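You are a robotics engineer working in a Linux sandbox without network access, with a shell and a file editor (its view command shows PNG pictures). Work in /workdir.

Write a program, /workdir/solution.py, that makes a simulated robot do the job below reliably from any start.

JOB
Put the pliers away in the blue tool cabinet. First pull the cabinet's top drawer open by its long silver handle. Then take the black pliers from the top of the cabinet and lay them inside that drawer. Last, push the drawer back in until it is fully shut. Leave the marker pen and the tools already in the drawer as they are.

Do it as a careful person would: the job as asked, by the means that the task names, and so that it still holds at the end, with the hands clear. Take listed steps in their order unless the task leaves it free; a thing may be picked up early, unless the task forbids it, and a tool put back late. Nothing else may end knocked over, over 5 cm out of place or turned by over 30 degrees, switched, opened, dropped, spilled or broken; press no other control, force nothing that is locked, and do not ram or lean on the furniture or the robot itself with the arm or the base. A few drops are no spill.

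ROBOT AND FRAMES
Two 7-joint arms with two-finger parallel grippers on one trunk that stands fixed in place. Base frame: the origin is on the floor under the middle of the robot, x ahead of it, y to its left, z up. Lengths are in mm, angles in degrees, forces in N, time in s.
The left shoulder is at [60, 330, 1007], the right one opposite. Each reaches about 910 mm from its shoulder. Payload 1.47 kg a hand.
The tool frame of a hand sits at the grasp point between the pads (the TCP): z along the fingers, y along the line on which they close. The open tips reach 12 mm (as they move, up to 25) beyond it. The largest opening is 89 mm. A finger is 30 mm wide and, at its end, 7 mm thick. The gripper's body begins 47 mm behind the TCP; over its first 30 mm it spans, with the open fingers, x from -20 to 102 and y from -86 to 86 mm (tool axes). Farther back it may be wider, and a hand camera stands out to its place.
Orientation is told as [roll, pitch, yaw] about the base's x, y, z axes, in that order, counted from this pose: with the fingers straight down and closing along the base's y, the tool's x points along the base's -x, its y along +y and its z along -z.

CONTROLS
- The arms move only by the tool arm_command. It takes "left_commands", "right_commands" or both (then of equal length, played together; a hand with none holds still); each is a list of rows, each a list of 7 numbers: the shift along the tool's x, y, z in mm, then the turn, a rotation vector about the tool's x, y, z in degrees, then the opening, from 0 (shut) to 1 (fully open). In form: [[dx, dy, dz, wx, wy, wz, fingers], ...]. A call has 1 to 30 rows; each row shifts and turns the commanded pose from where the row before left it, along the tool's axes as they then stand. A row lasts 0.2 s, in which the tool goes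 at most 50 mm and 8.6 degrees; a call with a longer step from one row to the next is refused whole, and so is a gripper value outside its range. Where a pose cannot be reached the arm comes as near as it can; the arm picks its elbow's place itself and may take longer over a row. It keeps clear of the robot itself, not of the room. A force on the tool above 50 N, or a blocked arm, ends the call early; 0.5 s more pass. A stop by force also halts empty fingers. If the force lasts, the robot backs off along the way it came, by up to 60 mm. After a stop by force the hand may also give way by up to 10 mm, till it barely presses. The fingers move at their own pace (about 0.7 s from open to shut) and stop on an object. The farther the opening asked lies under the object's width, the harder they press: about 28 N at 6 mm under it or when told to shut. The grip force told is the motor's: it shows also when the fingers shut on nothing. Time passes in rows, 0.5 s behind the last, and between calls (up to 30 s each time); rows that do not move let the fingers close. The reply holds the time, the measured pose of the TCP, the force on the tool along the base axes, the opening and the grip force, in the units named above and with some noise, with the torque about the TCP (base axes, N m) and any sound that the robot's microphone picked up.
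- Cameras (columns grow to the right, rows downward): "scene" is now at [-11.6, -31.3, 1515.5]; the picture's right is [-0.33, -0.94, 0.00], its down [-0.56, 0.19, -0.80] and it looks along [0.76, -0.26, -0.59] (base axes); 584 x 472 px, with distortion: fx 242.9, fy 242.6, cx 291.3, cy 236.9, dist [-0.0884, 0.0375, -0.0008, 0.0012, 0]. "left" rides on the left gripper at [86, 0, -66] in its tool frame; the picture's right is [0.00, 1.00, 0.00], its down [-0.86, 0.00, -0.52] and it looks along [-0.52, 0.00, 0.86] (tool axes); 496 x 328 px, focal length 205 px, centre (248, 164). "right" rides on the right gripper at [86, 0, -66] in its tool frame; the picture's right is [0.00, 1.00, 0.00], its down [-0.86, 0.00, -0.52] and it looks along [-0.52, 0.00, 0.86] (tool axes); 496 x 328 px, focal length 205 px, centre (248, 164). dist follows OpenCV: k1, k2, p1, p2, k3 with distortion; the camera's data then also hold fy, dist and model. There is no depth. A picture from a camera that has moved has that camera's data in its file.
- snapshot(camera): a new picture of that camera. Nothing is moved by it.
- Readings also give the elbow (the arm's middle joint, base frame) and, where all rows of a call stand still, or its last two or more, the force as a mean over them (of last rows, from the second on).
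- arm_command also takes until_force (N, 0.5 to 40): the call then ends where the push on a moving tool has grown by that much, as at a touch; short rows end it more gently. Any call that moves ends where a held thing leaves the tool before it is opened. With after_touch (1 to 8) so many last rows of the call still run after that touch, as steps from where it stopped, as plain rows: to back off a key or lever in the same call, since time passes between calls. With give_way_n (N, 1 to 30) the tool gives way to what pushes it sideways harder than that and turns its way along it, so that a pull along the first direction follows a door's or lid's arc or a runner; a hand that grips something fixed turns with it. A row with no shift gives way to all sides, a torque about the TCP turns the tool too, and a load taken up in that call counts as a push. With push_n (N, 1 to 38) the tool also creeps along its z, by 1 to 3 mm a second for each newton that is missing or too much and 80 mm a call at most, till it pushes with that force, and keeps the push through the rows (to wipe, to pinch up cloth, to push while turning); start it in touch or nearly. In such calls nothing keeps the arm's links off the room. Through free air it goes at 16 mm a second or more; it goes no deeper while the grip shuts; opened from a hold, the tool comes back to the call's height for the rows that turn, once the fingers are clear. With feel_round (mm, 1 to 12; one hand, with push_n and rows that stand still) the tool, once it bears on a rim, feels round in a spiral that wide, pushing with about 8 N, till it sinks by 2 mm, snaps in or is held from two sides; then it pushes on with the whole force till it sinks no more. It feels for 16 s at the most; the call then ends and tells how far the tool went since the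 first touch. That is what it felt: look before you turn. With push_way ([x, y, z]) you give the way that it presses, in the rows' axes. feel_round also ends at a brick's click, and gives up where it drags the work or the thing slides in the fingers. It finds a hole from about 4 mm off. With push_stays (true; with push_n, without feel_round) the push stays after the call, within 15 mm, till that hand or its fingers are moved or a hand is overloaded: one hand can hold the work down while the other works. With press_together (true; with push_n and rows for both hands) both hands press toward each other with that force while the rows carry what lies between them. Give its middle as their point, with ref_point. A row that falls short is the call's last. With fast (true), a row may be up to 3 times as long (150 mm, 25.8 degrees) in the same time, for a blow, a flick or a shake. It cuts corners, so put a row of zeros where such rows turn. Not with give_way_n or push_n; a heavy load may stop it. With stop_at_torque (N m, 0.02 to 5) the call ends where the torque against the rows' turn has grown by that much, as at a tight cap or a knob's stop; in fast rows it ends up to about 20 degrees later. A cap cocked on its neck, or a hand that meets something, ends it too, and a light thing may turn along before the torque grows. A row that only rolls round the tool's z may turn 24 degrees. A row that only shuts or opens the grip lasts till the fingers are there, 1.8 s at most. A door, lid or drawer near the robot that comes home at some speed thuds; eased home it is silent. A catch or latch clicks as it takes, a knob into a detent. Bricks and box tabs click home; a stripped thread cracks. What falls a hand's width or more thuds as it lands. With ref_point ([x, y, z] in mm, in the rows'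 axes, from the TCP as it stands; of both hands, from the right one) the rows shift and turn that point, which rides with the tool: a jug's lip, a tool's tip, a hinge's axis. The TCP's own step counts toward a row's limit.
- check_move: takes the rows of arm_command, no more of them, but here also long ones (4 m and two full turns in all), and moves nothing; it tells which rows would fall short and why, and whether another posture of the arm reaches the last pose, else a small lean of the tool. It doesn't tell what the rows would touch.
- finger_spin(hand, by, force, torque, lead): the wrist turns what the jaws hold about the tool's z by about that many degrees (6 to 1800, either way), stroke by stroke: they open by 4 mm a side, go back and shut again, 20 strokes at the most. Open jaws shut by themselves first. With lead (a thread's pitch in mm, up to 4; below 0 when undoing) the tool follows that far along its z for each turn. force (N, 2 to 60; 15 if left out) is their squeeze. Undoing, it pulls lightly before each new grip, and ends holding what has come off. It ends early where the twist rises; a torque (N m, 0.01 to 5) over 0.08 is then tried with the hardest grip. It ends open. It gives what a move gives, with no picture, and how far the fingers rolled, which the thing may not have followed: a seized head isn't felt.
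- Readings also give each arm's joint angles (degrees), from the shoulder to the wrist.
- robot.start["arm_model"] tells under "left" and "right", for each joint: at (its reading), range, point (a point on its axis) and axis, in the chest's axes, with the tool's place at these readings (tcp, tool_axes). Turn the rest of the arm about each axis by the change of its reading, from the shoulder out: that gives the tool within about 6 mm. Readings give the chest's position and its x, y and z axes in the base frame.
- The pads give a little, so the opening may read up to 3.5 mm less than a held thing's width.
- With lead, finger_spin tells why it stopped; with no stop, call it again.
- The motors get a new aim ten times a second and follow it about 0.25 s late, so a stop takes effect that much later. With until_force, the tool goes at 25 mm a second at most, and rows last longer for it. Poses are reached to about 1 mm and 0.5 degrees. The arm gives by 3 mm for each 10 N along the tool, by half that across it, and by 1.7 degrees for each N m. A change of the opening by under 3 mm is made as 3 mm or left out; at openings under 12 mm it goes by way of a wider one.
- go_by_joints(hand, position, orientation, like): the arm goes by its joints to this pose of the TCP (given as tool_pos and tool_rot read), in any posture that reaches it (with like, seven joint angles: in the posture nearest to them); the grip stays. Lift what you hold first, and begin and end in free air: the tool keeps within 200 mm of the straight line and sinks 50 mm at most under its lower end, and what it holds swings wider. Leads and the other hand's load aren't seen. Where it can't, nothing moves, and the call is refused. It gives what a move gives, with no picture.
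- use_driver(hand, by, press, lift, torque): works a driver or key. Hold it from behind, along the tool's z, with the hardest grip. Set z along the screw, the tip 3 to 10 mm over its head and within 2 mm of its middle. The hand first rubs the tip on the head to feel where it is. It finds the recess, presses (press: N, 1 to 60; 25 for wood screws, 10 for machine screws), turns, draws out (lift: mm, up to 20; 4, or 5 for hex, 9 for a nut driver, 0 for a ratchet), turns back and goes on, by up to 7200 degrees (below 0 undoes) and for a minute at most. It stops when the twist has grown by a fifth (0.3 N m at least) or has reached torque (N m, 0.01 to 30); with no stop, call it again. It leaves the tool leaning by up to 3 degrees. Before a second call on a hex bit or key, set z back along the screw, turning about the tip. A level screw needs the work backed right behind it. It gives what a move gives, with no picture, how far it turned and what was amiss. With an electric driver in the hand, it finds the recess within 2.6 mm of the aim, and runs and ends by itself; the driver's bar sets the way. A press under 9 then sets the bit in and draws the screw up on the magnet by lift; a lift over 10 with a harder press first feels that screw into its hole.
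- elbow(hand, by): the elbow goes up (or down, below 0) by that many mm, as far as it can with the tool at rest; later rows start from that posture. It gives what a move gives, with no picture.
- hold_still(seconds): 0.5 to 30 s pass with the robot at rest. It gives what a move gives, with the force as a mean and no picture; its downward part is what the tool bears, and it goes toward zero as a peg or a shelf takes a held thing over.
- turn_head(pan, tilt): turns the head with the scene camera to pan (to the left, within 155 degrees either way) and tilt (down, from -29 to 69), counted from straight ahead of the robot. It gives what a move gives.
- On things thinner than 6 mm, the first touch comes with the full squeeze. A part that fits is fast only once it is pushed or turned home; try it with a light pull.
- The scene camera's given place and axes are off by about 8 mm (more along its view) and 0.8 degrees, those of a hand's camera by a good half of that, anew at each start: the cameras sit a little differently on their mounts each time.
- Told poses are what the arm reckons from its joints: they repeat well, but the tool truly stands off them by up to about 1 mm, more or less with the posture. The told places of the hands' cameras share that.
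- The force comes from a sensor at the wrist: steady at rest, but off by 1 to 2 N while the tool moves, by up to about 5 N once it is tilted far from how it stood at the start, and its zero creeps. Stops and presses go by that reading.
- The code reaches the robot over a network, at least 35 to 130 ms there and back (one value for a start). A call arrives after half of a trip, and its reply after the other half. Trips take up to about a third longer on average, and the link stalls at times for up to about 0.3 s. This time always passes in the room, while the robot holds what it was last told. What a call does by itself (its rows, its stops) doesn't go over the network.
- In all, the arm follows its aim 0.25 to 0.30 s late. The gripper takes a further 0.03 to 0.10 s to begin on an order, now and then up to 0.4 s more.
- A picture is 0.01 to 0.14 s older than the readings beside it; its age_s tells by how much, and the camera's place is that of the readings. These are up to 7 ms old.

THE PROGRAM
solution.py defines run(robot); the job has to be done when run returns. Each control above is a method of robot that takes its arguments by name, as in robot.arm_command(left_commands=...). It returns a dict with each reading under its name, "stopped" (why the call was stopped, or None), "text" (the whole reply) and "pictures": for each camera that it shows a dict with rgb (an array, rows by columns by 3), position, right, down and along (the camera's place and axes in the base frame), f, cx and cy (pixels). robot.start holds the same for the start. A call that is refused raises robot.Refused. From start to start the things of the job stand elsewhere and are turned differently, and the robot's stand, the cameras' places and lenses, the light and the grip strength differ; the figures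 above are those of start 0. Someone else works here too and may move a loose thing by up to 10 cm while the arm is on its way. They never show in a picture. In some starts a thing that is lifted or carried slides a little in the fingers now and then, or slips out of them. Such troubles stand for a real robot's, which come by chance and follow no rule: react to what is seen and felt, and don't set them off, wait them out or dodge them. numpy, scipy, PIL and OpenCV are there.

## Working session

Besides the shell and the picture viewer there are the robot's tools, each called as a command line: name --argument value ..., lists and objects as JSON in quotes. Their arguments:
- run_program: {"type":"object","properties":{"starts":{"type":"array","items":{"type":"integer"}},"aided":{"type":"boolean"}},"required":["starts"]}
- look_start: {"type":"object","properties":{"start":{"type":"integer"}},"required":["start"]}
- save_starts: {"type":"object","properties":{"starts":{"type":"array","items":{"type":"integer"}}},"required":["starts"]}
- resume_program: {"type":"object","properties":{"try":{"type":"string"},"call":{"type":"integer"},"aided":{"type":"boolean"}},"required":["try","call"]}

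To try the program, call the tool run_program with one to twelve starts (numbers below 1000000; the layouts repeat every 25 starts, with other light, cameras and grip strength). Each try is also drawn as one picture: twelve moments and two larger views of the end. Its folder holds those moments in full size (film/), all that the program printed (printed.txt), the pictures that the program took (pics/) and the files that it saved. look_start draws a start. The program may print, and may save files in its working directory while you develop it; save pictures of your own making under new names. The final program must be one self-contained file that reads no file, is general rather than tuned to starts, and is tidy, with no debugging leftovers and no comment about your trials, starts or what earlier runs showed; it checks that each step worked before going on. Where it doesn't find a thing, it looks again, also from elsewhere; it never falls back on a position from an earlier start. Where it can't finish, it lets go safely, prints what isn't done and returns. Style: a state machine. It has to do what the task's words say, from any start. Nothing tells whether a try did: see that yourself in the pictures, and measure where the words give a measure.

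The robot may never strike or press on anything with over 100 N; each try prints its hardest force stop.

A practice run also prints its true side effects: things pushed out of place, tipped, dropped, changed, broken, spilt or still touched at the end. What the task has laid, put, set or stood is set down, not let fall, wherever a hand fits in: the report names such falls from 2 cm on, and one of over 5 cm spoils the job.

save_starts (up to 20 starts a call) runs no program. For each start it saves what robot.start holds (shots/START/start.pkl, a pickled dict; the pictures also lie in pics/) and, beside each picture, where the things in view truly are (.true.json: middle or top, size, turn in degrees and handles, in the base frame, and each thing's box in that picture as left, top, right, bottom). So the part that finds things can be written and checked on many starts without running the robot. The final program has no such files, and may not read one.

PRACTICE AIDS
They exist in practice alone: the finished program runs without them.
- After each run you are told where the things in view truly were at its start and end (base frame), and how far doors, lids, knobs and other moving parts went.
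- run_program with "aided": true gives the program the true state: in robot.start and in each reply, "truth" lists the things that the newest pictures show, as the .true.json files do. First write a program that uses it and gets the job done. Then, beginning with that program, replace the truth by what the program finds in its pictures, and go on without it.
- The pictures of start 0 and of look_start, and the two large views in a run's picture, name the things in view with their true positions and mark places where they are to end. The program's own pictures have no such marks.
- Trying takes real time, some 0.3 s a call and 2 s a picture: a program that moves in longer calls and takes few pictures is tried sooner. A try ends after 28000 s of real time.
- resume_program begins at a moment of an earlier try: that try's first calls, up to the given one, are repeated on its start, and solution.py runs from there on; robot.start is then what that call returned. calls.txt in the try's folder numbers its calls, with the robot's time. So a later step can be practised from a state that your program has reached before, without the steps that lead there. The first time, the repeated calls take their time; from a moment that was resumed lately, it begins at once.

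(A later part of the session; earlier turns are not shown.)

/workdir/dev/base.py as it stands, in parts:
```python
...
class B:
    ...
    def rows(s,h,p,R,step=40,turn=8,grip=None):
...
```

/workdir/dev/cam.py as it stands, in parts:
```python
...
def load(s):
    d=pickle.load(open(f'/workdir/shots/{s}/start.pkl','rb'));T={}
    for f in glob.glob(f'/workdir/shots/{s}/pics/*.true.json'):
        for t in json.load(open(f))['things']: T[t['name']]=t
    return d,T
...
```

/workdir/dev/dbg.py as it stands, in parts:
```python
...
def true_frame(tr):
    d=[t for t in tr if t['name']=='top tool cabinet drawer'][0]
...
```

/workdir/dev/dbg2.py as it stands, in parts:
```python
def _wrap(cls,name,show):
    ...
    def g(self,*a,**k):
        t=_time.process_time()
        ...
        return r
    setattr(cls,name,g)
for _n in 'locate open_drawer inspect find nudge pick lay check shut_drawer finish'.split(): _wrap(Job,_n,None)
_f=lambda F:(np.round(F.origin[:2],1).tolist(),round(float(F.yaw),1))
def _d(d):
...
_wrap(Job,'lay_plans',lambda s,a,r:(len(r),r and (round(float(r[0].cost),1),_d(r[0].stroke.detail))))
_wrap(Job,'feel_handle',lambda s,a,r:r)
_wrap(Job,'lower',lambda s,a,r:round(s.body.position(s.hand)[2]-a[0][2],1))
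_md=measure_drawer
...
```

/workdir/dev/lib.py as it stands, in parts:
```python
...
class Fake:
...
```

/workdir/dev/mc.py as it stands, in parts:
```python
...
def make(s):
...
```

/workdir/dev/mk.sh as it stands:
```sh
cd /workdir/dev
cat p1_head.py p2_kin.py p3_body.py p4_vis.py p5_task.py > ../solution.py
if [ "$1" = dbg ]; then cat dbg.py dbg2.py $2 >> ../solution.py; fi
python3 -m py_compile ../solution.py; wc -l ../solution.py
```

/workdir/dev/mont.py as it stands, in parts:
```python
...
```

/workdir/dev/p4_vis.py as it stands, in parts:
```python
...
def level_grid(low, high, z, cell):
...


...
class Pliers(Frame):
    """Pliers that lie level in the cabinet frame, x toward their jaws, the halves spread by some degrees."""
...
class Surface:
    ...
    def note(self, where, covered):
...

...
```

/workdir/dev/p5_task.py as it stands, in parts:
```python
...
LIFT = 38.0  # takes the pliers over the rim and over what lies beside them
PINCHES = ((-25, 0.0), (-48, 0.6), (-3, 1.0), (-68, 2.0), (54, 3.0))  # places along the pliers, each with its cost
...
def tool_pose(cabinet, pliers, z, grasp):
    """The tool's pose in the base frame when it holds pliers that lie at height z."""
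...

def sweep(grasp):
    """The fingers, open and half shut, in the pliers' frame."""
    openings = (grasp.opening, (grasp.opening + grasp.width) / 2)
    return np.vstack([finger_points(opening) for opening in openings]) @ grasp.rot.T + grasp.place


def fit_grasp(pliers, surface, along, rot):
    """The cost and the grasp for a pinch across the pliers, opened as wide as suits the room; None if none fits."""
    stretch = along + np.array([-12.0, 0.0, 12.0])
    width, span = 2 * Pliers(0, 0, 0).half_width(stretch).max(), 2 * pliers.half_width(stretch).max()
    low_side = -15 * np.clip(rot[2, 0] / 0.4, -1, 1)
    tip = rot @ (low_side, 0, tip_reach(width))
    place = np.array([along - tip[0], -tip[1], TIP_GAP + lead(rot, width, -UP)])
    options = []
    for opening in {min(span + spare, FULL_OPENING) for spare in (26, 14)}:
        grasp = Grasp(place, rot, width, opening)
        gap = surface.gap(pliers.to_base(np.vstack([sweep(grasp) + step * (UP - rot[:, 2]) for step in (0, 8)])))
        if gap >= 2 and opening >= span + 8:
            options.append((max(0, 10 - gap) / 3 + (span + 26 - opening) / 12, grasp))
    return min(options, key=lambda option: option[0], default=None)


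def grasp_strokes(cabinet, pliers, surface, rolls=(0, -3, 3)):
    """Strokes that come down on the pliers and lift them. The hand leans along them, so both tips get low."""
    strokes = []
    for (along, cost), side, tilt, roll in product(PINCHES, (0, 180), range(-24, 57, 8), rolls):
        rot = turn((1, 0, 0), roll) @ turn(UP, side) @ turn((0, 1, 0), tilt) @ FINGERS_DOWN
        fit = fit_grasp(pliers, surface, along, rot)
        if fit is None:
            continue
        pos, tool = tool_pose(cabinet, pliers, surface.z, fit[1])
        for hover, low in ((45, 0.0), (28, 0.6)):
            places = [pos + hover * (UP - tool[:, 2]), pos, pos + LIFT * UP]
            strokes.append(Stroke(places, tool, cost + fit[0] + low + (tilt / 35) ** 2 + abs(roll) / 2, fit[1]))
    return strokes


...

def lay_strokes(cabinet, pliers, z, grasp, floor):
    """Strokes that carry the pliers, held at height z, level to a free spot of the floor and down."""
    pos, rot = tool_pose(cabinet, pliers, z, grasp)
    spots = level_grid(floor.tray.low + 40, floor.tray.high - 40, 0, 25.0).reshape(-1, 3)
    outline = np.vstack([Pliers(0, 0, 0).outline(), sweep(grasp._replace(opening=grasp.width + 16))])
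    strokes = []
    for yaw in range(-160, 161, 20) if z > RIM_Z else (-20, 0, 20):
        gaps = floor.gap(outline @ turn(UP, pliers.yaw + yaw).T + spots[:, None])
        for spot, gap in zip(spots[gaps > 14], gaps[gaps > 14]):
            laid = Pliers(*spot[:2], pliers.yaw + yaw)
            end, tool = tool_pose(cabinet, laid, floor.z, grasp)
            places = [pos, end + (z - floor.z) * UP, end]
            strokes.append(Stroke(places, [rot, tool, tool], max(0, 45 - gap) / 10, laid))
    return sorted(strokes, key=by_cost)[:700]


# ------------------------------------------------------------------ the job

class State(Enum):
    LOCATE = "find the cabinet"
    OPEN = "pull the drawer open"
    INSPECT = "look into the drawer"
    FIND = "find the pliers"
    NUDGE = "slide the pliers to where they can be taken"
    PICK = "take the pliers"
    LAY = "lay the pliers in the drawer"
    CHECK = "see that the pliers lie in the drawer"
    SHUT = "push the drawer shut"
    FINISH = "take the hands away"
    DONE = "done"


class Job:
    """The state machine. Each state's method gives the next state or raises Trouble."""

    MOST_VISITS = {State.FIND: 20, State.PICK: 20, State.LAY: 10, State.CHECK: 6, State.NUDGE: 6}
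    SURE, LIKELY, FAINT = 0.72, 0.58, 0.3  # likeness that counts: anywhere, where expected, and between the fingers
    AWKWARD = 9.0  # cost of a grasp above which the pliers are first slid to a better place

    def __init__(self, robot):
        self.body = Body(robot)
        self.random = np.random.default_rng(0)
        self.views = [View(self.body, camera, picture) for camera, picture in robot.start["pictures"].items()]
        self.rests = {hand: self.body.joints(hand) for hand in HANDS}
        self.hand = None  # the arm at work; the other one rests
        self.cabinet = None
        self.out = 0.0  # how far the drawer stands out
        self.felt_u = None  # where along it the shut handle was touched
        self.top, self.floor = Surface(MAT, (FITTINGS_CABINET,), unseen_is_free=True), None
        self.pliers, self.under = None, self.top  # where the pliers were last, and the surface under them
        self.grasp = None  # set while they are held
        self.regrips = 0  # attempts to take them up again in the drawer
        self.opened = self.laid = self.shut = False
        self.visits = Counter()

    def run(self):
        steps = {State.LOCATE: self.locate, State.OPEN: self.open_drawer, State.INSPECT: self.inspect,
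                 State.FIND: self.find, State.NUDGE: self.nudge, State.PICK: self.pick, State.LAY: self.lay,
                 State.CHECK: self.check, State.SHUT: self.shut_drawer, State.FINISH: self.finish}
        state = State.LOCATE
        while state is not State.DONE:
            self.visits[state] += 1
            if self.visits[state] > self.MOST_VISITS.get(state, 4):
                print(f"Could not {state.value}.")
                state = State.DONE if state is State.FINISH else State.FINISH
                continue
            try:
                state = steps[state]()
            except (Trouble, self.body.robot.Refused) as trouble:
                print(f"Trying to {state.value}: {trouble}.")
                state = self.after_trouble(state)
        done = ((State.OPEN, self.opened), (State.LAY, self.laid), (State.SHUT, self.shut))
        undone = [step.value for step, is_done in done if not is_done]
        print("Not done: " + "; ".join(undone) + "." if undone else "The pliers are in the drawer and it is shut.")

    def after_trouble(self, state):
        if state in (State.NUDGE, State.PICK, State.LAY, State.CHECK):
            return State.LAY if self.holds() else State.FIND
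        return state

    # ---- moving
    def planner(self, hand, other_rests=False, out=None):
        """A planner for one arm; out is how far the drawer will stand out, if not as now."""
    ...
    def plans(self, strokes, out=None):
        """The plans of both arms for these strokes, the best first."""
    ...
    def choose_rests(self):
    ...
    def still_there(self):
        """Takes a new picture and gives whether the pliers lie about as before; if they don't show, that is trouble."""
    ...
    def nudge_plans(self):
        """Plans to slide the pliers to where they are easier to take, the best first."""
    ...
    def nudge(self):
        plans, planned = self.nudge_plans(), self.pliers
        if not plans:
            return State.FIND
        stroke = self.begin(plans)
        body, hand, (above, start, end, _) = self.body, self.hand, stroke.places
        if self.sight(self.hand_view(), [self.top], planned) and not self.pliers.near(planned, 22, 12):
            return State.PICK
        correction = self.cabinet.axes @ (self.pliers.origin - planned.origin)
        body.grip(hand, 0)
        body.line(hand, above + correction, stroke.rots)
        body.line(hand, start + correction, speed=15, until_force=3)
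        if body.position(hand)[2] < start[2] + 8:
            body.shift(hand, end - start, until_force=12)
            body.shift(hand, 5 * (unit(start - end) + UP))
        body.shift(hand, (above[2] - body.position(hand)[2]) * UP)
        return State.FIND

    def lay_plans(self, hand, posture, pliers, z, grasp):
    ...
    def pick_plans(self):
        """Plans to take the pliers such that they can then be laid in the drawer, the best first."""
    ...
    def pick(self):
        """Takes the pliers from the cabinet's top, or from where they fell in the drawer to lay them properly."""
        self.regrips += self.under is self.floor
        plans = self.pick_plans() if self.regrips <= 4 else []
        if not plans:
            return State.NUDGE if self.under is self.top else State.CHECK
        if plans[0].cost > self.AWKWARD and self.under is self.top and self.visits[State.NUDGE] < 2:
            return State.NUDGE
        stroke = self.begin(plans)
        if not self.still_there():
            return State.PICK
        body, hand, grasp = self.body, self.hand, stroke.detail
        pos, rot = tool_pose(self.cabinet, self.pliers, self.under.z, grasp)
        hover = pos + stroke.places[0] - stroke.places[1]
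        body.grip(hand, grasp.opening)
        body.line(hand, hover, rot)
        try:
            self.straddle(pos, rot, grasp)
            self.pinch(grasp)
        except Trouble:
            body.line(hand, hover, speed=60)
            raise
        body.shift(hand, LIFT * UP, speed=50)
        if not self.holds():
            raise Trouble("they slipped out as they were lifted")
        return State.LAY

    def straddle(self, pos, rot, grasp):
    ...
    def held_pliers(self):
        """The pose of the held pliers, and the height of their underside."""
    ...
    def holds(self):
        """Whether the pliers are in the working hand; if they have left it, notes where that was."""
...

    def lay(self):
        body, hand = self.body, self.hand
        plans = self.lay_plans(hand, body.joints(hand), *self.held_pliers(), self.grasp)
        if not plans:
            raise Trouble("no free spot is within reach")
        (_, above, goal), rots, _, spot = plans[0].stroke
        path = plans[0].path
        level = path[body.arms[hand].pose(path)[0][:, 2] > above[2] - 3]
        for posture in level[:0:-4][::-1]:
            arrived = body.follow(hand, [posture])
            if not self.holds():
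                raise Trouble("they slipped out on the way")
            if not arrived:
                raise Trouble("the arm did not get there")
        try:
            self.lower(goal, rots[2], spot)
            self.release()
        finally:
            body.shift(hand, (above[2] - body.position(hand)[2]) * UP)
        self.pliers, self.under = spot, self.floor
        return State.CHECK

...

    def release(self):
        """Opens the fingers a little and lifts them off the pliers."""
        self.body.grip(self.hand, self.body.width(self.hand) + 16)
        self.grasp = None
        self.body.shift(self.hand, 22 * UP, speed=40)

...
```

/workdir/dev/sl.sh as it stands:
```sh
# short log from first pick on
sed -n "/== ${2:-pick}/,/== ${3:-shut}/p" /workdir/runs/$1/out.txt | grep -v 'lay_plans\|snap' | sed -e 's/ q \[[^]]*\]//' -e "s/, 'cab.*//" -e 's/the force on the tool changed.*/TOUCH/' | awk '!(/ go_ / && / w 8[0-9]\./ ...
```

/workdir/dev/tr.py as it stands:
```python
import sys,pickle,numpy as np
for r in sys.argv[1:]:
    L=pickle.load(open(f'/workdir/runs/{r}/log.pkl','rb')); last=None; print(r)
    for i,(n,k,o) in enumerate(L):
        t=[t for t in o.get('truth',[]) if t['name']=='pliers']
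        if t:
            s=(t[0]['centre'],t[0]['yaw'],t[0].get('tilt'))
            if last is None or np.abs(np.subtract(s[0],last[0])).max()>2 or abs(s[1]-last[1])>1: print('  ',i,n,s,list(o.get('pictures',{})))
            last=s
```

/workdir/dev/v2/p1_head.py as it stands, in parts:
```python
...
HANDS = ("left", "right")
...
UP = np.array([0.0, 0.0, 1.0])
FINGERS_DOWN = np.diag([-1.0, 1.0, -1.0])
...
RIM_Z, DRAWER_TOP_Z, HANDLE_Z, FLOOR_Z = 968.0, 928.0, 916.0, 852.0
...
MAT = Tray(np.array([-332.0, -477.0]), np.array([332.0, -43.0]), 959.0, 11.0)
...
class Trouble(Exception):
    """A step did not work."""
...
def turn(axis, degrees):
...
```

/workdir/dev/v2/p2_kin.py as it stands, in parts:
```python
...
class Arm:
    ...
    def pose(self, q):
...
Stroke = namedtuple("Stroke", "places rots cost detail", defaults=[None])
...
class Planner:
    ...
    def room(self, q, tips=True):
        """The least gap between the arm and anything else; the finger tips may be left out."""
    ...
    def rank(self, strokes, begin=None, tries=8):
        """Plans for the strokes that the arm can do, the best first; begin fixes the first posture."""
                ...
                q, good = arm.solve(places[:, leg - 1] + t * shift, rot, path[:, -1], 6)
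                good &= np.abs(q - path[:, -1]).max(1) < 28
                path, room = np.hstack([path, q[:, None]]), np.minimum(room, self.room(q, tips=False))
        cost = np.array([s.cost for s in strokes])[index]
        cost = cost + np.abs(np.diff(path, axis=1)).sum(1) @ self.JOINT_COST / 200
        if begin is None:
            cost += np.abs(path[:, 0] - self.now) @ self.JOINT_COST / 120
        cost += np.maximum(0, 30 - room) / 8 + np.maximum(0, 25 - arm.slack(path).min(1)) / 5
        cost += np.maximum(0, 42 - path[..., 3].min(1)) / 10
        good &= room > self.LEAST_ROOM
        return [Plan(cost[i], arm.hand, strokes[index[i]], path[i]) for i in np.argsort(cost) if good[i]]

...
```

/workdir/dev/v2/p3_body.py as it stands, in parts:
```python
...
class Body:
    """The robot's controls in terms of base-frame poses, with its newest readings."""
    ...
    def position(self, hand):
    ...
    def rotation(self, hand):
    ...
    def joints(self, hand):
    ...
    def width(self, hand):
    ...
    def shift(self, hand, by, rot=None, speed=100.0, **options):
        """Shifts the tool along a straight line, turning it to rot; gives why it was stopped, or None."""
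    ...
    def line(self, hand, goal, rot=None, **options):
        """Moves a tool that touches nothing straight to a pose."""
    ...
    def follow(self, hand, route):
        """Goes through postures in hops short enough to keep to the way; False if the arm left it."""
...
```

```bash
cd /workdir/dev && cat dq.py; python3 dq.py 013 014 018 | cut -c1-200
```

```text
from lib import *
import sys
for d in sorted(sum([glob.glob('/workdir/runs/'+a+'*') for a in sys.argv[1:]],[])):
    L=pickle.load(open(d+'/log.pkl','rb')); b=Body(Fake(L[0][2])); T=true_frame(L[0][2]['truth']); prev=L[0][2]; now=0; worst=(99,)
    for i,(n,k,o) in enumerate(L):
        for t in o['truth']:
            if t['name']=='top tool cabinet drawer': now=t['now']
        if n in('go_by_joints','arm_command'):
            h=k.get('hand') or ('left' if 'left_commands' in k else 'right'); q=np.array(o[h+'_joint angles']); p=np.array(prev[h+'_joint angles'])
            P=Planner(b.arms[h],q,b.arms[OTHER_HAND[h]],np.array(o[OTHER_HAND[h]+'_joint angles']),T,obstacles(now),None)
            if n=='go_by_joints':
                room=P.room(np.linspace(p,q,10)).min()
                if np.abs(q-k['like']).max()>12: print(d[14:],i,h,'from',p.round(),'like',np.round(k['like']),'got',q.round(),'room %.0f'%room,'dt %.1f'%(o['time']-prev['time']))
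            else: room=P.room(q[None],tips=False).min()
            worst=min(worst,(round(room),i,n))
        if 'left_tool_pos' in o: prev=o
    print(d[14:],worst)
013_start19 (18, 51, 'go_by_joints')
013_start20 83 left from [109. -74. -76. 114.  22.  59. -70.] like [ 82. -74. -51. 107. -11.  98. -88.] got [  53.  -41.  -56.  107.   17.  100. -119.] room 98 dt 1.9
013_start20 84 left from [  53.  -41.  -56.  107.   17.  100. -119.] like [  53.  -69.  -26.  101.  -39.  139. -108.] got [  28.  -58.  -30.  104.  -32.  125. -128.] room 86 dt 2.0
013_start20 (19, 55, 'go_by_joints')
013_start21 (18, 51, 'go_by_joints')
013_start22 (15, 53, 'go_by_joints')
013_start24 (18, 53, 'go_by_joints')
013_start25 (18, 63, 'go_by_joints')
013_start26 (16, 53, 'go_by_joints')
013_start27 3 right from [  79.  -50.  -35.  107.  -29.  114. -137.] like [102. -51. -46.  85. -54. 115. -59.] got [ 80. -36. -50.  88. -35. 101. -71.] room 92 dt 2.2
013_start27 52 right from [ 20.  14. -29.  96.  -1.  57.  29.] like [ 28.   9. -27. 102.  -7.  58.  42.] got [ 20.  14. -29.  97.  -1.  57.  29.] room 18 dt 0.7
013_start27 (16, 69, 'go_by_joints')
013_start28 (9, 3, 'go_by_joints')
013_start29 178 left from [113. -81. -81. 118.  20.  43. -60.] like [ 89. -75. -64. 113.   1.  72. -80.] got [  72.  -38.  -73.  110.   38.   85. -109.] room 102 dt 2.5
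013_start29 (16, 151, 'go_by_joints')
013_start30 (17, 47, 'go_by_joints')
013_start42 (17, 59, 'go_by_joints')
014_start4 (19, 71, 'go_by_joints')
014_start5 77 left from [ -42.    7.   -3.  115.   45.   99. -109.] like [-43.  -2. -33. 132.  59. 100. -90.] got [-57.  -2. -20. 132.  59. 100. -91.] room 36 dt 1.4
014_start5 92 left from [ 43. -53. -18. 110. -13. 135. -89.] like [ 67. -74. -22.  98. -42. 148. -96.] got [  39.  -62.  -30.  103.  -35.  130. -121.] room 74 dt 1.4
014_start5 (4, 64, 'go_by_joints')
014_start6 9 left from [ 56. -44. -26. 107. -19. 114. -91.] like [  46.  -66.  -28.  102.  -37.  135. -114.] got [   9.  -49.  -29.  106.  -24.  117. -142.] room 87 dt 6.0
014_start6 117 left from [ 30. -37. -14. 109.  19. 105. -99.] like [  46.  -66.  -28.  102.  -37.  135. -114.] got [   9.  -49.  -29.  106.  -24.  117. -142.] room 87 dt 1.7
014_start6 (18, 37, 'arm_command')
018_start22 (9, 65, 'arm_command')
018_start26 (21, 75, 'go_by_joints')
018_start28 (8, 3, 'go_by_joints')
018_start32 59 right from [ 43. -44. -32. 103. -22. 111. -91.] like [  44.  -65.  -29.  102.  -37.  133. -117.] got [   9.  -49.  -29.  106.  -24.  117. -142.] room 85 dt 1.8
018_start32 (18, 53, 'go_by_joints')
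```

```bash
cd /workdir/dev && python3 - <<'E'
s=open('p2_kin.py').read()
s=s.replace("""        cost += np.maximum(0, 42 - path[..., 3].min(1)) / 10
""","""        cost += np.maximum(0, 42 - path[..., 3].min(1)) / 10  # a stretched elbow
        cost += np.maximum(0, path[..., 5].max(1) - 118) / 8  # a folded wrist
""")
open('p2_kin.py','w').write(s)
s=open('p5_task.py').read()
s=s.replace("""        if not plans:
            return State.NUDGE if self.under is self.top else State.CHECK
        if plans[0].cost > self.AWKWARD and self.under is self.top and self.visits[State.NUDGE] < 2:
            return State.NUDGE
""","""        if self.under is self.top and (not plans or plans[0].cost > self.AWKWARD and self.visits[State.NUDGE] < 2):
            return State.NUDGE
        if not plans:
            print("The pliers cannot be taken up again; they stay where they fell in the drawer.")
            return State.CHECK
""")
open('p5_task.py','w').write(s)
E
cat > t13.py <<'E'
from lib import *
for s in (0,1,3,5,6,18,22,23):
    d,T=load(s); J=Job(Fake(d)); J.cabinet=true_frame(T.values()); J.choose_rests()
    print(s,[(J.rests[h].round().tolist(),J.body.arms[h].pose(J.rests[h])[0].round().tolist(),round(J.planner(h).room(J.rests[h][None])[0]),round(J.planner(h).room(J.body.joints(h)[None])[0])) for h in HANDS])
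E
python3 t13.py; sed -n '/== lay/,/== check/p' ../runs/014_start5/out.txt | cut -c1-170 | head -12
```

```text
0 [([4.0, -47.0, -28.0, 106.0, -22.0, 116.0, -86.0], [[185.0, 547.0, 1207.0]], 106, 93), ([-30.0, -38.0, -15.0, 108.0, -10.0, 109.0, 75.0], [[185.0, -546.0, 1207.0]], 56, 38)]
1 [([-3.0, -45.0, -26.0, 107.0, -19.0, 114.0, -90.0], [[185.0, 546.0, 1207.0]], 110, 93), ([2.0, -46.0, -27.0, 106.0, -21.0, 115.0, -87.0], [[185.0, -547.0, 1207.0]], 107, 94)]
3 [([7.0, -48.0, -28.0, 106.0, -24.0, 117.0, -83.0], [[185.0, 546.0, 1207.0]], 105, 93), ([2.0, -46.0, -27.0, 106.0, -21.0, 115.0, -87.0], [[185.0, -547.0, 1207.0]], 37, 91)]
5 [([-13.0, -42.0, -22.0, 107.0, -16.0, 112.0, -96.0], [[185.0, 547.0, 1207.0]], 107, 85), ([-4.0, -44.0, -26.0, 107.0, -19.0, 114.0, -90.0], [[185.0, -546.0, 1207.0]], 97, 83)]
6 [([-13.0, -42.0, -22.0, 107.0, -16.0, 112.0, -96.0], [[185.0, 547.0, 1207.0]], 107, 93), ([-4.0, -44.0, -26.0, 107.0, -19.0, 114.0, -90.0], [[185.0, -546.0, 1207.0]], 110, 93)]
18 [([-55.0, -36.0, -3.0, 108.0, -2.0, 108.0, 122.0], [[185.0, 547.0, 1207.0]], 67, 92), ([18.0, -53.0, -30.0, 105.0, -27.0, 120.0, -136.0], [[185.0, -546.0, 1207.0]], 87, 82)]
22 [([11.0, -50.0, -29.0, 106.0, -25.0, 118.0, -81.0], [[185.0, 546.0, 1207.0]], 103, 93), ([24.0, -47.0, -28.0, 106.0, -22.0, 116.0, -126.0], [[251.0, -491.0, 1207.0]], 36, 63)]
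23 [([-59.0, -36.0, -1.0, 108.0, -0.0, 108.0, 121.0], [[185.0, 547.0, 1207.0]], 63, 34), ([18.0, -53.0, -30.0, 105.0, -27.0, 120.0, -136.0], [[185.0, -546.0, 1207.0]], 74, 52)]
== lay
# lay_plans (125, (1.5, ([-135.0, 58.0], -155.9))) (1.1s)
   64 go_ l t 156.8 [806.7, 366.4, 1023.2] [0.0, 48.1, 158.7] F [-0.2, -0.5, -1.0] T [0.09, 0.13, 0.03] w 53.2 28.0 q [-17, 30, 15, 88, 35, 24, -55] dq 2  
   65 go_ l t 158.3 [707.6, 347.7, 1023.4] [-0.1, 47.8, 128.8] F [0.1, 0.0, -0.7] T [0.14, 0.13, -0.02] w 52.4 26.3 q [-35, 20, 26, 97, 45, 49, -89] dq 1  
   66 go_ l t 159.7 [608.2, 329.0, 1023.9] [-0.1, 48.0, 98.7] F [-0.2, 0.4, -0.4] T [0.17, 0.03, 0.02] w 51.6 24.1 q [-42, 18, 28, 97, 41, 77, -109] dq 0  
   67 go_ l t 160.8 [508.6, 309.5, 1023.8] [-0.2, 48.0, 68.7] F [-0.4, 0.6, -0.5] T [0.1, -0.09, 0.05] w 51.6 23.4 q [-43, 16, 30, 98, 31, 97, -128] dq 0  
   68 arm l t 162.8 [508.7, 309.2, 919.5] [-0.1, 48.1, 68.6] F [-0.4, 0.5, -0.4] T [0.16, -0.11, 0.06] w 51.3 22.4 q [-41, 22, 28, 106, 29, 84, -134]   
   69 arm l t 164.6 [508.3, 308.5, 890.9] [0.4, 47.7, 69.4] F [-0.2, 0.7, -0.8] T [0.1, -0.09, 0.04] w 51.3 22.9 q [-40, 24, 28, 108, 28, 80, -135]   
   70 arm l t 166.1 [508.2, 308.2, 887.3] [0.4, 47.9, 69.4] F [-0.1, 0.7, 1.5] T [0.07, -0.05, 0.06] w 51.3 22.9 q [-40, 25, 28, 108, 28, 80, -135]  row 5 (left hand): th
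# lower 5.5 (0.0s)
   71 arm l t 167.3 [508.2, 308.2, 887.3] [0.4, 47.9, 69.4] F [-0.4, 0.7, 1.5] T [0.09, -0.1, 0.06] w 67.2 0.0 q [-40, 25, 28, 108, 28, 80, -135]   
   72 arm l t 168.5 [509.1, 308.8, 909.0] [0.3, 47.8, 69.4] F [-0.4, 0.7, 1.3] T [0.07, -0.09, 0.06] w 67.5 0.0 q [-40, 23, 28, 107, 28, 83, -134]   
```

```bash
cd /workdir/dev && python3 tr.py 014_start5 | tail -12; sh sl.sh 014_start5 pick lay | tail -13 | cut -c1-140; echo; for f in ../runs/01[2348]*/out.txt; do sed -n '/== lay/,/# lower/p' $f | grep -o ' w [2-5][0-9]\.[0-9] [0-9.]*' | awk -v f=$f 'NR==1{a=$2" "$3}{b=$2" "$3}END{print substr(f,9,12),a,"->",b}'; done | paste - - -
```

```text
   48 arm_command ([929.0, 373.0, 968.0], 23.0, 1) []
   61 arm_command ([933.0, 382.0, 968.0], 15.0, 1) []
   63 arm_command ([933.0, 386.0, 1003.0], 15.0, 1) []
   64 go_by_joints ([829.0, 353.0, 1002.0], -15.0, 1) []
   65 go_by_joints ([719.0, 325.0, 1001.0], -46.0, 2) []
   66 go_by_joints ([606.0, 304.0, 999.0], -78.0, 5) []
   67 go_by_joints ([494.0, 289.0, 999.0], -108.0, 5) []
   68 arm_command ([494.0, 289.0, 894.0], -109.0, 7) []
   69 arm_command ([493.0, 289.0, 865.0], -108.0, 7) []
   70 arm_command ([494.0, 288.0, 861.0], -109.0, 7) []
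   81 arm_command ([706.0, 77.0, 860.0], -108.0, 1) []
   82 arm_command ([716.0, 67.0, 860.0], -108.0, 1) []
# find_pliers (0.32, ([150.3, 26.5], 118.9), 6, 852.0) (3.2s)
== pick
# begin (4, 7.1, 'left', ([-10.0, 0.0, 27.0], [0.74, -0.0, -0.67], 51, 89)
# find_pliers (0.85, ([219.7, -170.0], 323.9), 27, 959.0) (3.0s)
   56 arm l t 142.9 [873.9, 380.0, 1060.9] [0.5, 48.1, -170.9] F [0.2, -0.9, 0.5] T [0.09, 0.07, 0.1] w 88.8 0.1   
   57 arm l t 146.8 [906.9, 385.7, 984.4] [-0.2, 48.1, -171.4] F [0.1, -0.8, 0.4] T [0.08, 0.06, 0.07] w 88.8 0.2   
   58 arm l t 148.8 [906.7, 386.2, 978.5] [-0.2, 48.0, -171.5] F [0.2, -0.4, 1.3] T [0.09, 0.07, 0.06] w 88.8 0.2  row 7 (left hand): TOUCH
   59 arm l t 149.7 [906.7, 385.8, 986.5] [-0.2, 48.1, -171.4] F [0.0, -0.7, 0.4] T [0.07, 0.03, 0.09] w 88.8 0.0   
# match 0.84 0.89 ([219.8, -169.6], 324.1) d 0.5 yaw 0.1
   61 arm l t 151.4 [906.7, 383.5, 988.6] [0.2, 48.3, -171.2] F [0.2, -2.6, 3.2] T [-0.06, 0.01, 0.05] w 56.4 1.2   
   62 arm l t 152.6 [907.1, 384.0, 988.8] [0.1, 48.3, -171.3] F [2.0, -2.6, 3.2] T [0.06, 0.07, 0.02] w 53.2 27.6   
   63 arm l t 153.9 [906.8, 386.2, 1023.7] [0.0, 48.1, -171.1] F [0.0, -0.7, -1.9] T [0.07, 0.05, 0.08] w 53.2 27.9   
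== lay

012_start12/ 51.3 26.5 -> 51.3 26.7	012_start13/ 53.3 26.9 -> 53.3 27.9	012_start14/ 53.3 27.9 -> 52.4 26.2
012_start15/ 53.0 27.7 -> 53.0 27.9	012_start16/ 50.8 27.8 -> 54.5 28.1	012_start17/ 53.0 27.5 -> 53.0 27.8
012_start18/ 49.2 27.4 -> 49.2 27.7	012_start23/ 52.9 28.0 -> 53.3 27.7	012_start6/o 54.7 27.6 -> 54.7 27.8
012_start7/o 54.8 27.9 -> 54.8 27.7	013_start19/ 54.0 27.7 -> 54.0 27.9	013_start20/ 53.6 27.7 -> 53.6 27.7
013_start21/ 54.1 27.9 -> 53.6 25.8	013_start22/ 55.2 27.3 -> 55.2 27.9	013_start24/ 53.1 27.7 -> 53.1 28.1
013_start25/ 54.5 27.7 -> 54.5 27.9	013_start26/ 54.0 27.4 -> 54.0 28.2	013_start27/ 52.8 1.5 -> 54.9 27.5
013_start28/ 53.0 27.7 -> 52.0 24.3	013_start29/ 56.0 0.7 -> 54.8 27.9	013_start30/ 55.3 27.8 -> 55.3 27.7
013_start42/ 24.0 27.9 -> 24.0 28.4	014_start4/o 53.4 27.7 -> 53.4 27.9	014_start5/o 53.2 28.0 -> 51.3 22.9
014_start6/o 50.3 28.3 -> 50.0 27.1	018_start22/ 24.7 27.8 -> 24.7 27.8	018_start26/ 24.8 27.2 -> 24.8 27.5
018_start28/  -> 	018_start32/  -> 	
```

```bash
cd /workdir/dev && cat > t14.py <<'E'
from lib import *
import sys
for d in sorted(sum([glob.glob('/workdir/runs/'+a+'*') for a in sys.argv[1:]],[])):
    if not os.path.exists(d+'/log.pkl'): continue
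    L=pickle.load(open(d+'/log.pkl','rb')); b=Body(Fake(L[0][2])); ref=None; rows=[]
    for i,(n,k,o) in enumerate(L):
        if n not in('go_by_joints','arm_command'): continue
        b.reading=o; h=k.get('hand') or ('left' if 'left_commands' in k else 'right'); t=[t for t in o['truth'] if t['name']=='pliers']
        held=t and o[h+'_grip_force']>15 and o[h+'_grip_width']>15 and np.linalg.norm(b.position(h)-t[0]['centre'])<110
        if held:
            t=t[0]; R=b.rotation(h); loc=R.T@(t['centre']-b.position(h))
            if ref is None: ref=loc; P=turn(UP,t['yaw']).T@R; head='along %.0f tilt %.0f'%((-P@loc)[0]+21*P[0,2],np.degrees(np.arccos(-R[2,2]))); t0=o['time']
            rows.append((round(o['time']-t0,1),(P@(loc-ref)).round().astype(int).tolist(),t['tilt'],o[h+'_grip_width']))
        elif ref is not None:
            if max(r[3] for r in rows)-min(r[3] for r in rows)>0.25 or max(np.abs(r[1]).max() for r in rows)>2: print(d[14:],head,*rows)
            else: print(d[14:],head,'ok',len(rows),end=' | ')
            ref=None; rows=[]
E
python3 t14.py 007 012 013 014
```

```text
007_start0 along -17 tilt 32 ok 9 | 007_start1 along -18 tilt 16 ok 8 | 007_start10 along -18 tilt 16 ok 3 | 007_start10 along -24 tilt 8 ok 8 | 007_start11 along -31 tilt 32 (0.0, [0, 0, 0], 1, 52.8) (1.5, [-1, 1, -3], 1, 52.0) (3.5, [-1, 0, -3], 1, 52.0) (4.7, [-1, 1, -3], 1, 52.0) (5.9, [-2, 1, -2], 1, 52.0) (7.0, [-1, 1, -3], 1, 52.0) (13.2, [-1, 1, -3], 1, 52.0) (15.1, [-1, 0, -3], 1, 52.0)
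007_start3 along -13 tilt 32 ok 1 | 007_start3 along -14 tilt 32 ok 2 | 007_start3 along -14 tilt 24 ok 1 | 007_start3 along -14 tilt 32 (0.0, [0, 0, 0], 1, 53.5) (1.5, [0, 0, -1], 1, 53.5) (3.8, [-3, 0, -3], 3, 53.1) (4.9, [-8, -1, -4], 5, 52.5) (6.0, [-8, 0, -4], 5, 52.5) (6.9, [-9, 0, -4], 5, 52.5) (13.0, [-8, 0, -4], 5, 52.5) (15.1, [-8, 0, -2], 1, 52.5)
007_start4 along 39 tilt 32 (0.0, [0, 0, 0], 1, 24.6) (1.4, [0, 0, -1], 2, 24.2) (3.6, [0, -1, -1], 2, 24.2) (4.7, [0, -1, 0], 2, 24.2) (5.7, [0, -1, -1], 2, 24.2) (6.7, [0, 0, -1], 2, 24.2) (12.8, [0, 0, -1], 3, 24.2) (15.0, [0, 0, -1], 1, 24.2)
007_start5 along -47 tilt 48 ok 8 | 007_start7 along -13 tilt 8 ok 1 | 007_start8 along -38 tilt 48 ok 1 | 007_start8 along -38 tilt 48 ok 1 | 007_start8 along -37 tilt 48 ok 2 | 007_start8 along -39 tilt 40 (0.0, [0, 0, 0], 1, 54.0) (1.4, [0, 1, 0], 1, 54.0) (4.1, [0, 0, 0], 1, 54.0) (6.0, [0, 0, 0], 1, 54.0) (7.3, [0, 1, 0], 1, 54.0) (8.5, [0, 0, -1], 1, 54.0) (9.6, [0, 0, 0], 1, 54.0) (16.6, [0, 0, -2], 3, 53.2) (18.7, [0, 1, -1], 3, 53.2)
007_start9 along -12 tilt 32 ok 8 | 012_start12 along 1 tilt 0 ok 9 | 012_start13 along -10 tilt 24 ok 9 | 012_start14 along -9 tilt 40 (0.0, [0, 0, 0], 1, 53.3) (1.4, [0, 0, -1], 1, 53.3) (4.0, [0, 0, -1], 1, 53.3) (5.1, [-1, 0, -3], 1, 52.7) (6.0, [-1, 1, -3], 1, 52.7) (7.0, [-3, 0, -4], 2, 52.4) (8.0, [-3, 0, -4], 2, 52.4) (10.0, [-3, 0, -4], 2, 52.4) (11.7, [-2, 0, -4], 2, 52.4) (13.8, [-3, 0, -3], 1, 52.4)
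012_start15 along -9 tilt 24 ok 9 | 012_start16 along -30 tilt 17 (0.0, [0, 0, 0], 1, 53.1) (1.5, [0, 0, 0], 1, 53.1) (4.3, [-1, -1, -6], 3, 50.8)
012_start16 along -25 tilt 8 ok 9 | 012_start17 along 48 tilt 48 ok 1 | 012_start17 along -31 tilt 56 ok 1 | 012_start17 along -31 tilt 56 ok 9 | 012_start18 along -11 tilt 40 (0.0, [0, 0, 0], 1, 49.2) (1.6, [0, -1, -1], 1, 49.2) (4.0, [1, 0, 0], 1, 49.2) (5.1, [0, -1, 0], 1, 49.6) (6.0, [1, -1, 0], 1, 49.6) (7.0, [0, 0, 0], 1, 49.2) (9.0, [0, 0, 0], 1, 49.2) (10.8, [1, 0, 0], 1, 49.2) (13.2, [1, 1, 0], 1, 49.2)
012_start23 along -8 tilt 24 (0.0, [0, 0, 0], 1, 52.9) (1.4, [0, 0, 0], 1, 52.9) (4.4, [0, 0, 0], 1, 52.9) (5.8, [1, 0, -1], 1, 52.9) (7.1, [0, 0, -1], 1, 53.3) (8.4, [0, 0, 0], 1, 53.3) (10.4, [0, 0, 0], 0, 53.3) (12.2, [0, 0, 0], 0, 53.3) (14.4, [0, 0, 0], 1, 53.3)
012_start6 along -28 tilt 40 ok 9 | 012_start7 along -22 tilt 8 ok 9 | 013_start19 along -16 tilt 16 ok 9 | 013_start20 along -14 tilt 32 ok 10 | 013_start21 along -34 tilt 24 (0.0, [0, 0, 0], 1, 54.1) (1.4, [0, 0, -1], 1, 54.1) (3.7, [0, 0, 0], 1, 54.1) (5.5, [0, 0, 0], 1, 54.1) (6.7, [0, 0, -1], 1, 54.1) (8.0, [0, 1, -3], 1, 53.6) (10.8, [0, 0, -3], 1, 53.6) (12.6, [0, 0, -3], 1, 53.6) (14.7, [0, 0, -2], 1, 53.6)
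013_start22 along -31 tilt 8 ok 9 | 013_start24 along -10 tilt 40 ok 9 | 013_start25 along -20 tilt 40 ok 10 | 013_start26 along -16 tilt 8 ok 9 | 013_start27 along -34 tilt 16 ok 2 | 013_start27 along -29 tilt 8 ok 9 | 013_start28 along -11 tilt 32 (0.0, [0, 0, 0], 1, 53.0) (1.5, [0, -1, 0], 1, 53.0) (3.8, [0, -1, 0], 1, 53.0) (5.2, [-1, 0, 0], 1, 53.0) (6.3, [-2, -1, -3], 2, 52.7) (8.1, [-2, -1, -3], 2, 52.7) (10.3, [-7, -1, -4], 4, 52.0) (12.0, [-7, -1, -4], 4, 52.0) (14.1, [-7, -1, -3], 1, 52.0)
013_start29 along -13 tilt 48 ok 2 | 013_start29 along -11 tilt 40 ok 7 | 013_start29 along -32 tilt 8 ok 1 | 013_start29 along -25 tilt 0 ok 7 | 013_start30 along -45 tilt 56 ok 9 | 013_start42 along 43 tilt 48 (0.0, [0, 0, 0], 1, 24.0) (1.4, [0, 0, 0], 1, 24.0) (3.5, [0, 1, -1], 1, 24.0) (4.8, [0, 0, 0], 1, 24.4) (6.0, [0, 0, 0], 2, 24.4) (7.5, [0, 0, 0], 4, 24.4) (8.9, [0, 0, 1], 2, 24.4) (10.3, [-1, 1, 0], 2, 24.4) (11.5, [-1, 1, 1], 2, 24.4) (13.6, [4, -1, -19], 18, 24.0) (15.4, [0, -2, -4], 5, 24.0) (17.5, [-1, -1, 0], 1, 24.0)
014_start4 along -35 tilt 40 ok 9 | 014_start5 along -10 tilt 48 (0.0, [0, 0, 0], 1, 53.2) (1.3, [-1, 0, 0], 1, 53.2) (4.2, [-1, 0, 0], 1, 53.2) (5.7, [-2, -1, -1], 2, 52.4) (7.1, [-2, -2, -4], 5, 51.6) (8.2, [-2, -2, -4], 5, 51.6) (10.2, [-3, -2, -5], 7, 51.3) (12.0, [-3, -3, -5], 7, 51.3) (13.5, [-3, -2, -5], 7, 51.3)
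014_start6 along 4 tilt 48 (0.0, [0, 0, 0], 1, 50.3) (1.4, [-1, 1, 0], 1, 50.3) (3.4, [-1, 0, -1], 1, 50.3) (4.8, [-1, 0, 0], 1, 50.3) (5.9, [-1, 0, 0], 1, 50.0) (7.1, [0, 1, -1], 1, 50.0) (9.1, [-1, 0, 0], 1, 50.0) (10.9, [0, 0, 0], 2, 50.0) (13.4, [-1, 0, 0], 1, 50.0)
```

```bash
cd /workdir/dev && python3 - <<'E'
s=open('p5_task.py').read()
def rep(a,b):
    global s
    assert s.count(a)==1,(a,s.count(a)); s=s.replace(a,b)
rep('''def sweep(grasp):''','''def pinch_rotation(side, tilt, roll=0):
    """The tool's rotation in the pliers' frame: closing across them and leaning along them."""
    return turn((1, 0, 0), roll) @ turn(UP, side) @ turn((0, 1, 0), tilt) @ FINGERS_DOWN


def is_firm(grasp):
    """Whether the fingers bear on the grips with their whole width, and not just with a corner."""
    return grasp.rot[2, 2] < -0.95 and -55 < grasp.place[0] < -12


def sweep(grasp):''')
rep('''        rot = turn((1, 0, 0), roll) @ turn(UP, side) @ turn((0, 1, 0), tilt) @ FINGERS_DOWN
        fit = fit_grasp(pliers, surface, along, rot)
        if fit is None:
            continue
        pos, tool = tool_pose(cabinet, pliers, surface.z, fit[1])
        for hover, low in ((45, 0.0), (28, 0.6)):
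            places = [pos + hover * (UP - tool[:, 2]), pos, pos + LIFT * UP]
            strokes.append(Stroke(places, tool, cost + fit[0] + low + (tilt / 35) ** 2 + abs(roll) / 2, fit[1]))
''','''        tightness, grasp = fit_grasp(pliers, surface, along, pinch_rotation(side, tilt, roll))
        if grasp is None:
            continue
        cost += tightness + (tilt / 35) ** 2 + abs(roll) / 2 + (0.0 if is_firm(grasp) else 2.0)
        pos, tool = tool_pose(cabinet, pliers, surface.z, grasp)
        for hover, low in ((45, 0.0), (28, 0.6)):
            strokes.append(Stroke([pos + hover * (UP - tool[:, 2]), pos, pos + LIFT * UP], tool, cost + low, grasp))
''')
rep('''"""The cost and the grasp for a pinch across the pliers, opened as wide as suits the room; None if none fits."""''','''"""The cost and the grasp, if one fits, for a pinch across the pliers, opened as wide as suits the room."""''')
rep("default=None)\n\n\ndef grasp_strokes","default=(np.inf, None))\n\n\ndef grasp_strokes")
a=s.index("def lay_strokes("); b=s.index("# ------------------------------------------------------------------ the job")
s=s[:a]+'''def carry_strokes(cabinet, pliers, z, grasp, surface, spots):
    """Strokes that carry the pliers, held at height z, level to the free ones of these spots and down."""
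    pos, rot = tool_pose(cabinet, pliers, z, grasp)
    outline = np.vstack([Pliers(0, 0, 0).outline(), sweep(grasp._replace(opening=grasp.width + 16))])
    spots, strokes = spots.reshape(-1, 3), []
    for yaw in range(-160, 161, 20) if z > RIM_Z else (-20, 0, 20):
        gaps = surface.gap(outline @ turn(UP, pliers.yaw + yaw).T + spots[:, None])
        for spot, gap in zip(spots[gaps > 14], gaps[gaps > 14]):
            laid = Pliers(*spot[:2], pliers.yaw + yaw)
            end, tool = tool_pose(cabinet, laid, surface.z, grasp)
            places = [pos, end + (z - surface.z) * UP, end]
            strokes.append(Stroke(places, [rot, tool, tool], max(0, 45 - gap) / 10, laid))
    return sorted(strokes, key=by_cost)[:700]


def lay_strokes(cabinet, pliers, z, grasp, floor):
    spots = level_grid(floor.tray.low + 40, floor.tray.high - 40, 0, 25.0)
    return carry_strokes(cabinet, pliers, z, grasp, floor, spots)


def regrip_strokes(cabinet, pliers, z, grasp, top):
    """Strokes that set the pliers down on the front half of the mat and go on to an upright pose above them."""
    spots = level_grid((MAT.low[0] + 80, MAT.high[1] - 165), MAT.high - 75, 0, 45.0)
    strokes, side = [], 0 if grasp.rot[1, 1] > 0 else 180
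    for stroke, tilt in product(carry_strokes(cabinet, pliers, z, grasp, top, spots), (0, 16)):
        upright = grasp._replace(place=np.array([PINCHES[0][0], 0, 25]), rot=pinch_rotation(side, tilt))
        pos, tool = tool_pose(cabinet, stroke.detail, top.z, upright)
        places = stroke.places + [pos + 35 * (UP - tool[:, 2])]
        strokes.append(Stroke(places, stroke.rots + [tool], stroke.cost + tilt / 16, stroke.detail))
    return strokes


'''+s[b:]
rep('''    LAY = "lay''','''    REGRIP = "set the pliers down for a firmer grip"
    LAY = "lay''')
rep("State.LAY: 10, State.CHECK: 6, State.NUDGE: 6}","State.REGRIP: 10, State.LAY: 10, State.CHECK: 6, State.NUDGE: 6}")
rep("AWKWARD = 9.0","AWKWARD = 11.0")
rep('''        self.regrips = 0  # attempts to take them up again in the drawer
''','''        self.regrips_left = 3  # times that they may yet be set down on the top for a firmer grip
        self.retakes_left = 4  # times that they may yet be taken up again after a fall in the drawer
''')
rep('''State.PICK: self.pick, State.LAY: self.lay,
                 State.CHECK''','''State.PICK: self.pick, State.REGRIP: self.regrip,
                 State.LAY: self.lay, State.CHECK''')
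rep('''        if state in (State.NUDGE, State.PICK, State.LAY, State.CHECK):
            return State.LAY if self.holds() else State.FIND
        return state
''','''        if state not in (State.NUDGE, State.PICK, State.REGRIP, State.LAY, State.CHECK):
            return state
        if not self.holds():
            return State.FIND
        return State.REGRIP if self.needs_regrip() else State.LAY
''')
rep('''        self.regrips += self.under is self.floor
        plans = self.pick_plans() if self.regrips <= 4 else []
''','''        self.retakes_left -= self.under is self.floor
        plans = self.pick_plans() if self.retakes_left >= 0 else []
''')
rep('''            raise Trouble("they slipped out as they were lifted")
        return State.LAY
''','''            raise Trouble("they slipped out as they were lifted")
        return State.REGRIP if self.needs_regrip() else State.LAY
''')
a=s.index("    def lay(self):"); b=s.index("    def release(self):")
s=s[:a]+'''    def needs_regrip(self):
        """Whether the pliers are still over the mat, and are poorly held or have slid in the fingers."""
        poor = not is_firm(self.grasp) or self.body.width(self.hand) < self.grasp.width - 0.7
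        return poor and self.regrips_left > 0 and self.held_pliers()[0].origin[1] < MAT.high[1] - 20

    def regrip(self):
        strokes = regrip_strokes(self.cabinet, *self.held_pliers(), self.grasp, self.top)
        plans = self.planner(self.hand).rank(strokes, begin=self.body.joints(self.hand))
        if not plans:
            self.regrips_left = 0
            return State.LAY
        self.carry(plans[0], self.top)
        self.regrips_left -= 1
        self.still_there()
        return State.PICK

    def lay(self):
        plans = self.lay_plans(self.hand, self.body.joints(self.hand), *self.held_pliers(), self.grasp)
        if not plans:
            raise Trouble("no free spot is within reach")
        self.carry(plans[0], self.floor)
        return State.CHECK

    def carry(self, plan, surface):
        """Brings the held pliers over their spot, sets them down and takes the hand up again."""
        body, hand = self.body, self.hand
        (_, above, goal, *_), rots, _, spot = plan.stroke
        level = plan.path[:np.argmax(body.arms[hand].pose(plan.path)[0][:, 2] < above[2] - 3)]
        for posture in level[:0:-4][::-1]:
            if surface is self.floor and self.needs_regrip():
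                raise Trouble("they have slid in the fingers")
            arrived = body.follow(hand, [posture])
            if not self.holds():
                raise Trouble("they slipped out on the way")
            if not arrived:
                raise Trouble("the arm did not get there")
        try:
            if not self.lower(goal, rots[2]):
                surface.note(np.linalg.norm((surface.grid - spot.origin)[..., :2], axis=-1) < 8, covered=True)
                raise Trouble("something is in the way there")
            self.release()
        finally:
            body.shift(hand, (above[2] - body.position(hand)[2]) * UP)
        self.pliers, self.under = spot, surface

    def lower(self, goal, rot):
        """Lowers the pliers, ever more gently, till they bear; False if that is too far above the goal."""
        body, hand = self.body, self.hand
        for height, options in ((LIFT, {"speed": 80}), (9, {"until_force": 8}), (-8, {"speed": 10, "until_force": 6})):
            if body.position(hand)[2] > goal[2] + height + 3:
                stopped = body.line(hand, goal + height * UP, rot, **options)
                if not self.holds():
                    raise Trouble("they slipped out on the way down")
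                if stopped:
                    break
        return body.position(hand)[2] < goal[2] + 16

'''+s[b:]
rep('''        self.regrips_left -= 1
        self.still_there()
        return State.PICK
''','''        self.regrips_left -= 1
        return State.FIND
''')
open('p5_task.py','w').write(s)
d=open('dbg2.py').read().replace("pick lay check","pick regrip lay check")
d=d.replace("_wrap(Job,'feel_handle'","_wrap(Job,'carry',lambda s,a,r:(round(float(a[0].cost),1),_d(a[0].stroke.detail)))\n_wrap(Job,'feel_handle'")
open('dbg2.py','w').write(d)
E
cat > t15.py <<'E'
from mc import *
for s in map(int,sys.argv[1:]):
    J,pl=make(s); J.pliers=Pliers(*pl.origin[:2],pl.yaw); out=[]
    for n in range(4):
        P=J.pick_plans()
        if not P or (P[0].cost>11 and n==0):
            J.pliers=J.nudge_plans()[0].stroke.detail.after; out.append('nudge'); continue
        p=P[0]; g=p.stroke.detail; out.append((round(float(p.cost),1),p.hand[0],round(g.place[0]),round(np.degrees(np.arccos(-g.rot[2,2])))))
        if is_firm(g): break
        t=time.time(); R=J.planner(p.hand,True).rank(regrip_strokes(J.cabinet,J.pliers,MAT.z+LIFT,g,J.top),begin=p.path[-1])
        if not R: out.append('NO REGRIP'); break
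        J.pliers=R[0].stroke.detail; out.append(('->',round(float(R[0].cost),1),J.pliers.origin[:2].round().tolist(),round(J.pliers.yaw),'%.0fs'%(time.time()-t)))
    print(s,pl.origin[:2].round(),round(pl.yaw),*out,flush=True)
E
export OMP_NUM_THREADS=1 OPENBLAS_NUM_THREADS=1
(python3 t15.py 0 2 4 6 8 10 12 14 16 18 20 22 24 > /tmp/mc1.txt 2>&1 &) ; python3 t15.py 1 3 5 7 9 11 13 15 17 19 21 23 > /tmp/mc2.txt 2>&1; sleep 10; sort -n /tmp/mc1.txt /tmp/mc2.txt
```

```text
0 [ -25. -346.] -115 nudge (3.0, 'r', -44, 16)
1 [-113. -206.] -60 (1.5, 'r', -23, 8)
2 [ -63. -196.] 142 (1.9, 'r', -27, 8)
3 [ -95. -132.] -41 (1.6, 'r', -23, 8)
4 [ 167. -232.] 152 (7.2, 'r', 1, 40) ('->', 1.4, [-72.0, -208.0], 172, '1s') (1.9, 'r', -27, 8)
5 [ 227. -131.] -89 (10.8, 'l', -59, 56) ('->', 4.1, [-72.0, -208.0], -109, '1s') (2.8, 'l', -21, 16)
6 [ -21. -310.] -22 (6.8, 'r', -51, 40) ('->', 2.0, [-72.0, -163.0], -22, '1s') (3.1, 'r', -21, 16)
7 [ -83. -185.] 7 (1.6, 'r', -23, 8)
8 [  89. -326.] 148 (7.8, 'r', -18, 48) ('->', 1.9, [18.0, -208.0], 88, '1s') (2.3, 'r', -27, 8)
9 [ -14. -313.] -41 (5.3, 'r', -47, 32) ('->', 0.7, [-72.0, -208.0], -61, '1s') (1.6, 'r', -25, 0)
10 [  21. -214.] -37 (2.2, 'r', -21, 16)
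11 [ 107. -133.] -93 nudge (5.9, 'r', -26, 32) ('->', 1.4, [-72.0, -163.0], -150, '1s') (1.8, 'r', -27, 8)
12 [ -30. -152.] -49 (1.8, 'r', -23, 8)
13 [ 109. -175.] 33 (5.0, 'r', -44, 16)
14 [  97. -303.] -32 (5.6, 'r', -28, 40) ('->', 0.9, [-117.0, -208.0], -92, '1s') (1.6, 'r', -25, 0)
15 [  87. -126.] 46 (3.6, 'r', -44, 16)
16 [  47. -225.] -164 (4.3, 'r', -29, 16)
17 [  -4. -338.] -170 nudge (7.1, 'r', -18, 48) ('->', 1.8, [-72.0, -208.0], -247, '1s') (1.8, 'r', -27, 8)
18 [-118. -121.] 40 (2.4, 'l', -25, 0)
19 [  57. -121.] 11 (2.4, 'r', -21, 16)
20 [ -85. -322.] -41 (4.8, 'r', -24, 32) ('->', 0.6, [-72.0, -208.0], -41, '1s') (1.7, 'r', -23, 8)
21 [  37. -209.] 159 (2.9, 'r', -29, 16)
22 [ -61. -225.] 18 (2.2, 'r', -27, 8)
23 [-100. -205.] -32 (2.8, 'l', -23, 8)
24 [  40. -272.] -82 (5.0, 'r', -23, 9)
```

```bash
cd /workdir/dev && sed -i "s/_wrap(Job,'lower',lambda s,a,r:round/_wrap(Job,'lower',lambda s,a,r:round/" dbg2.py && sh mk.sh dbg && python3 -m pyflakes ../solution.py 2>&1 | head; awk 'length>120' p*.py
```

```text
1483 ../solution.py
python3.13: No module named pyflakes
```

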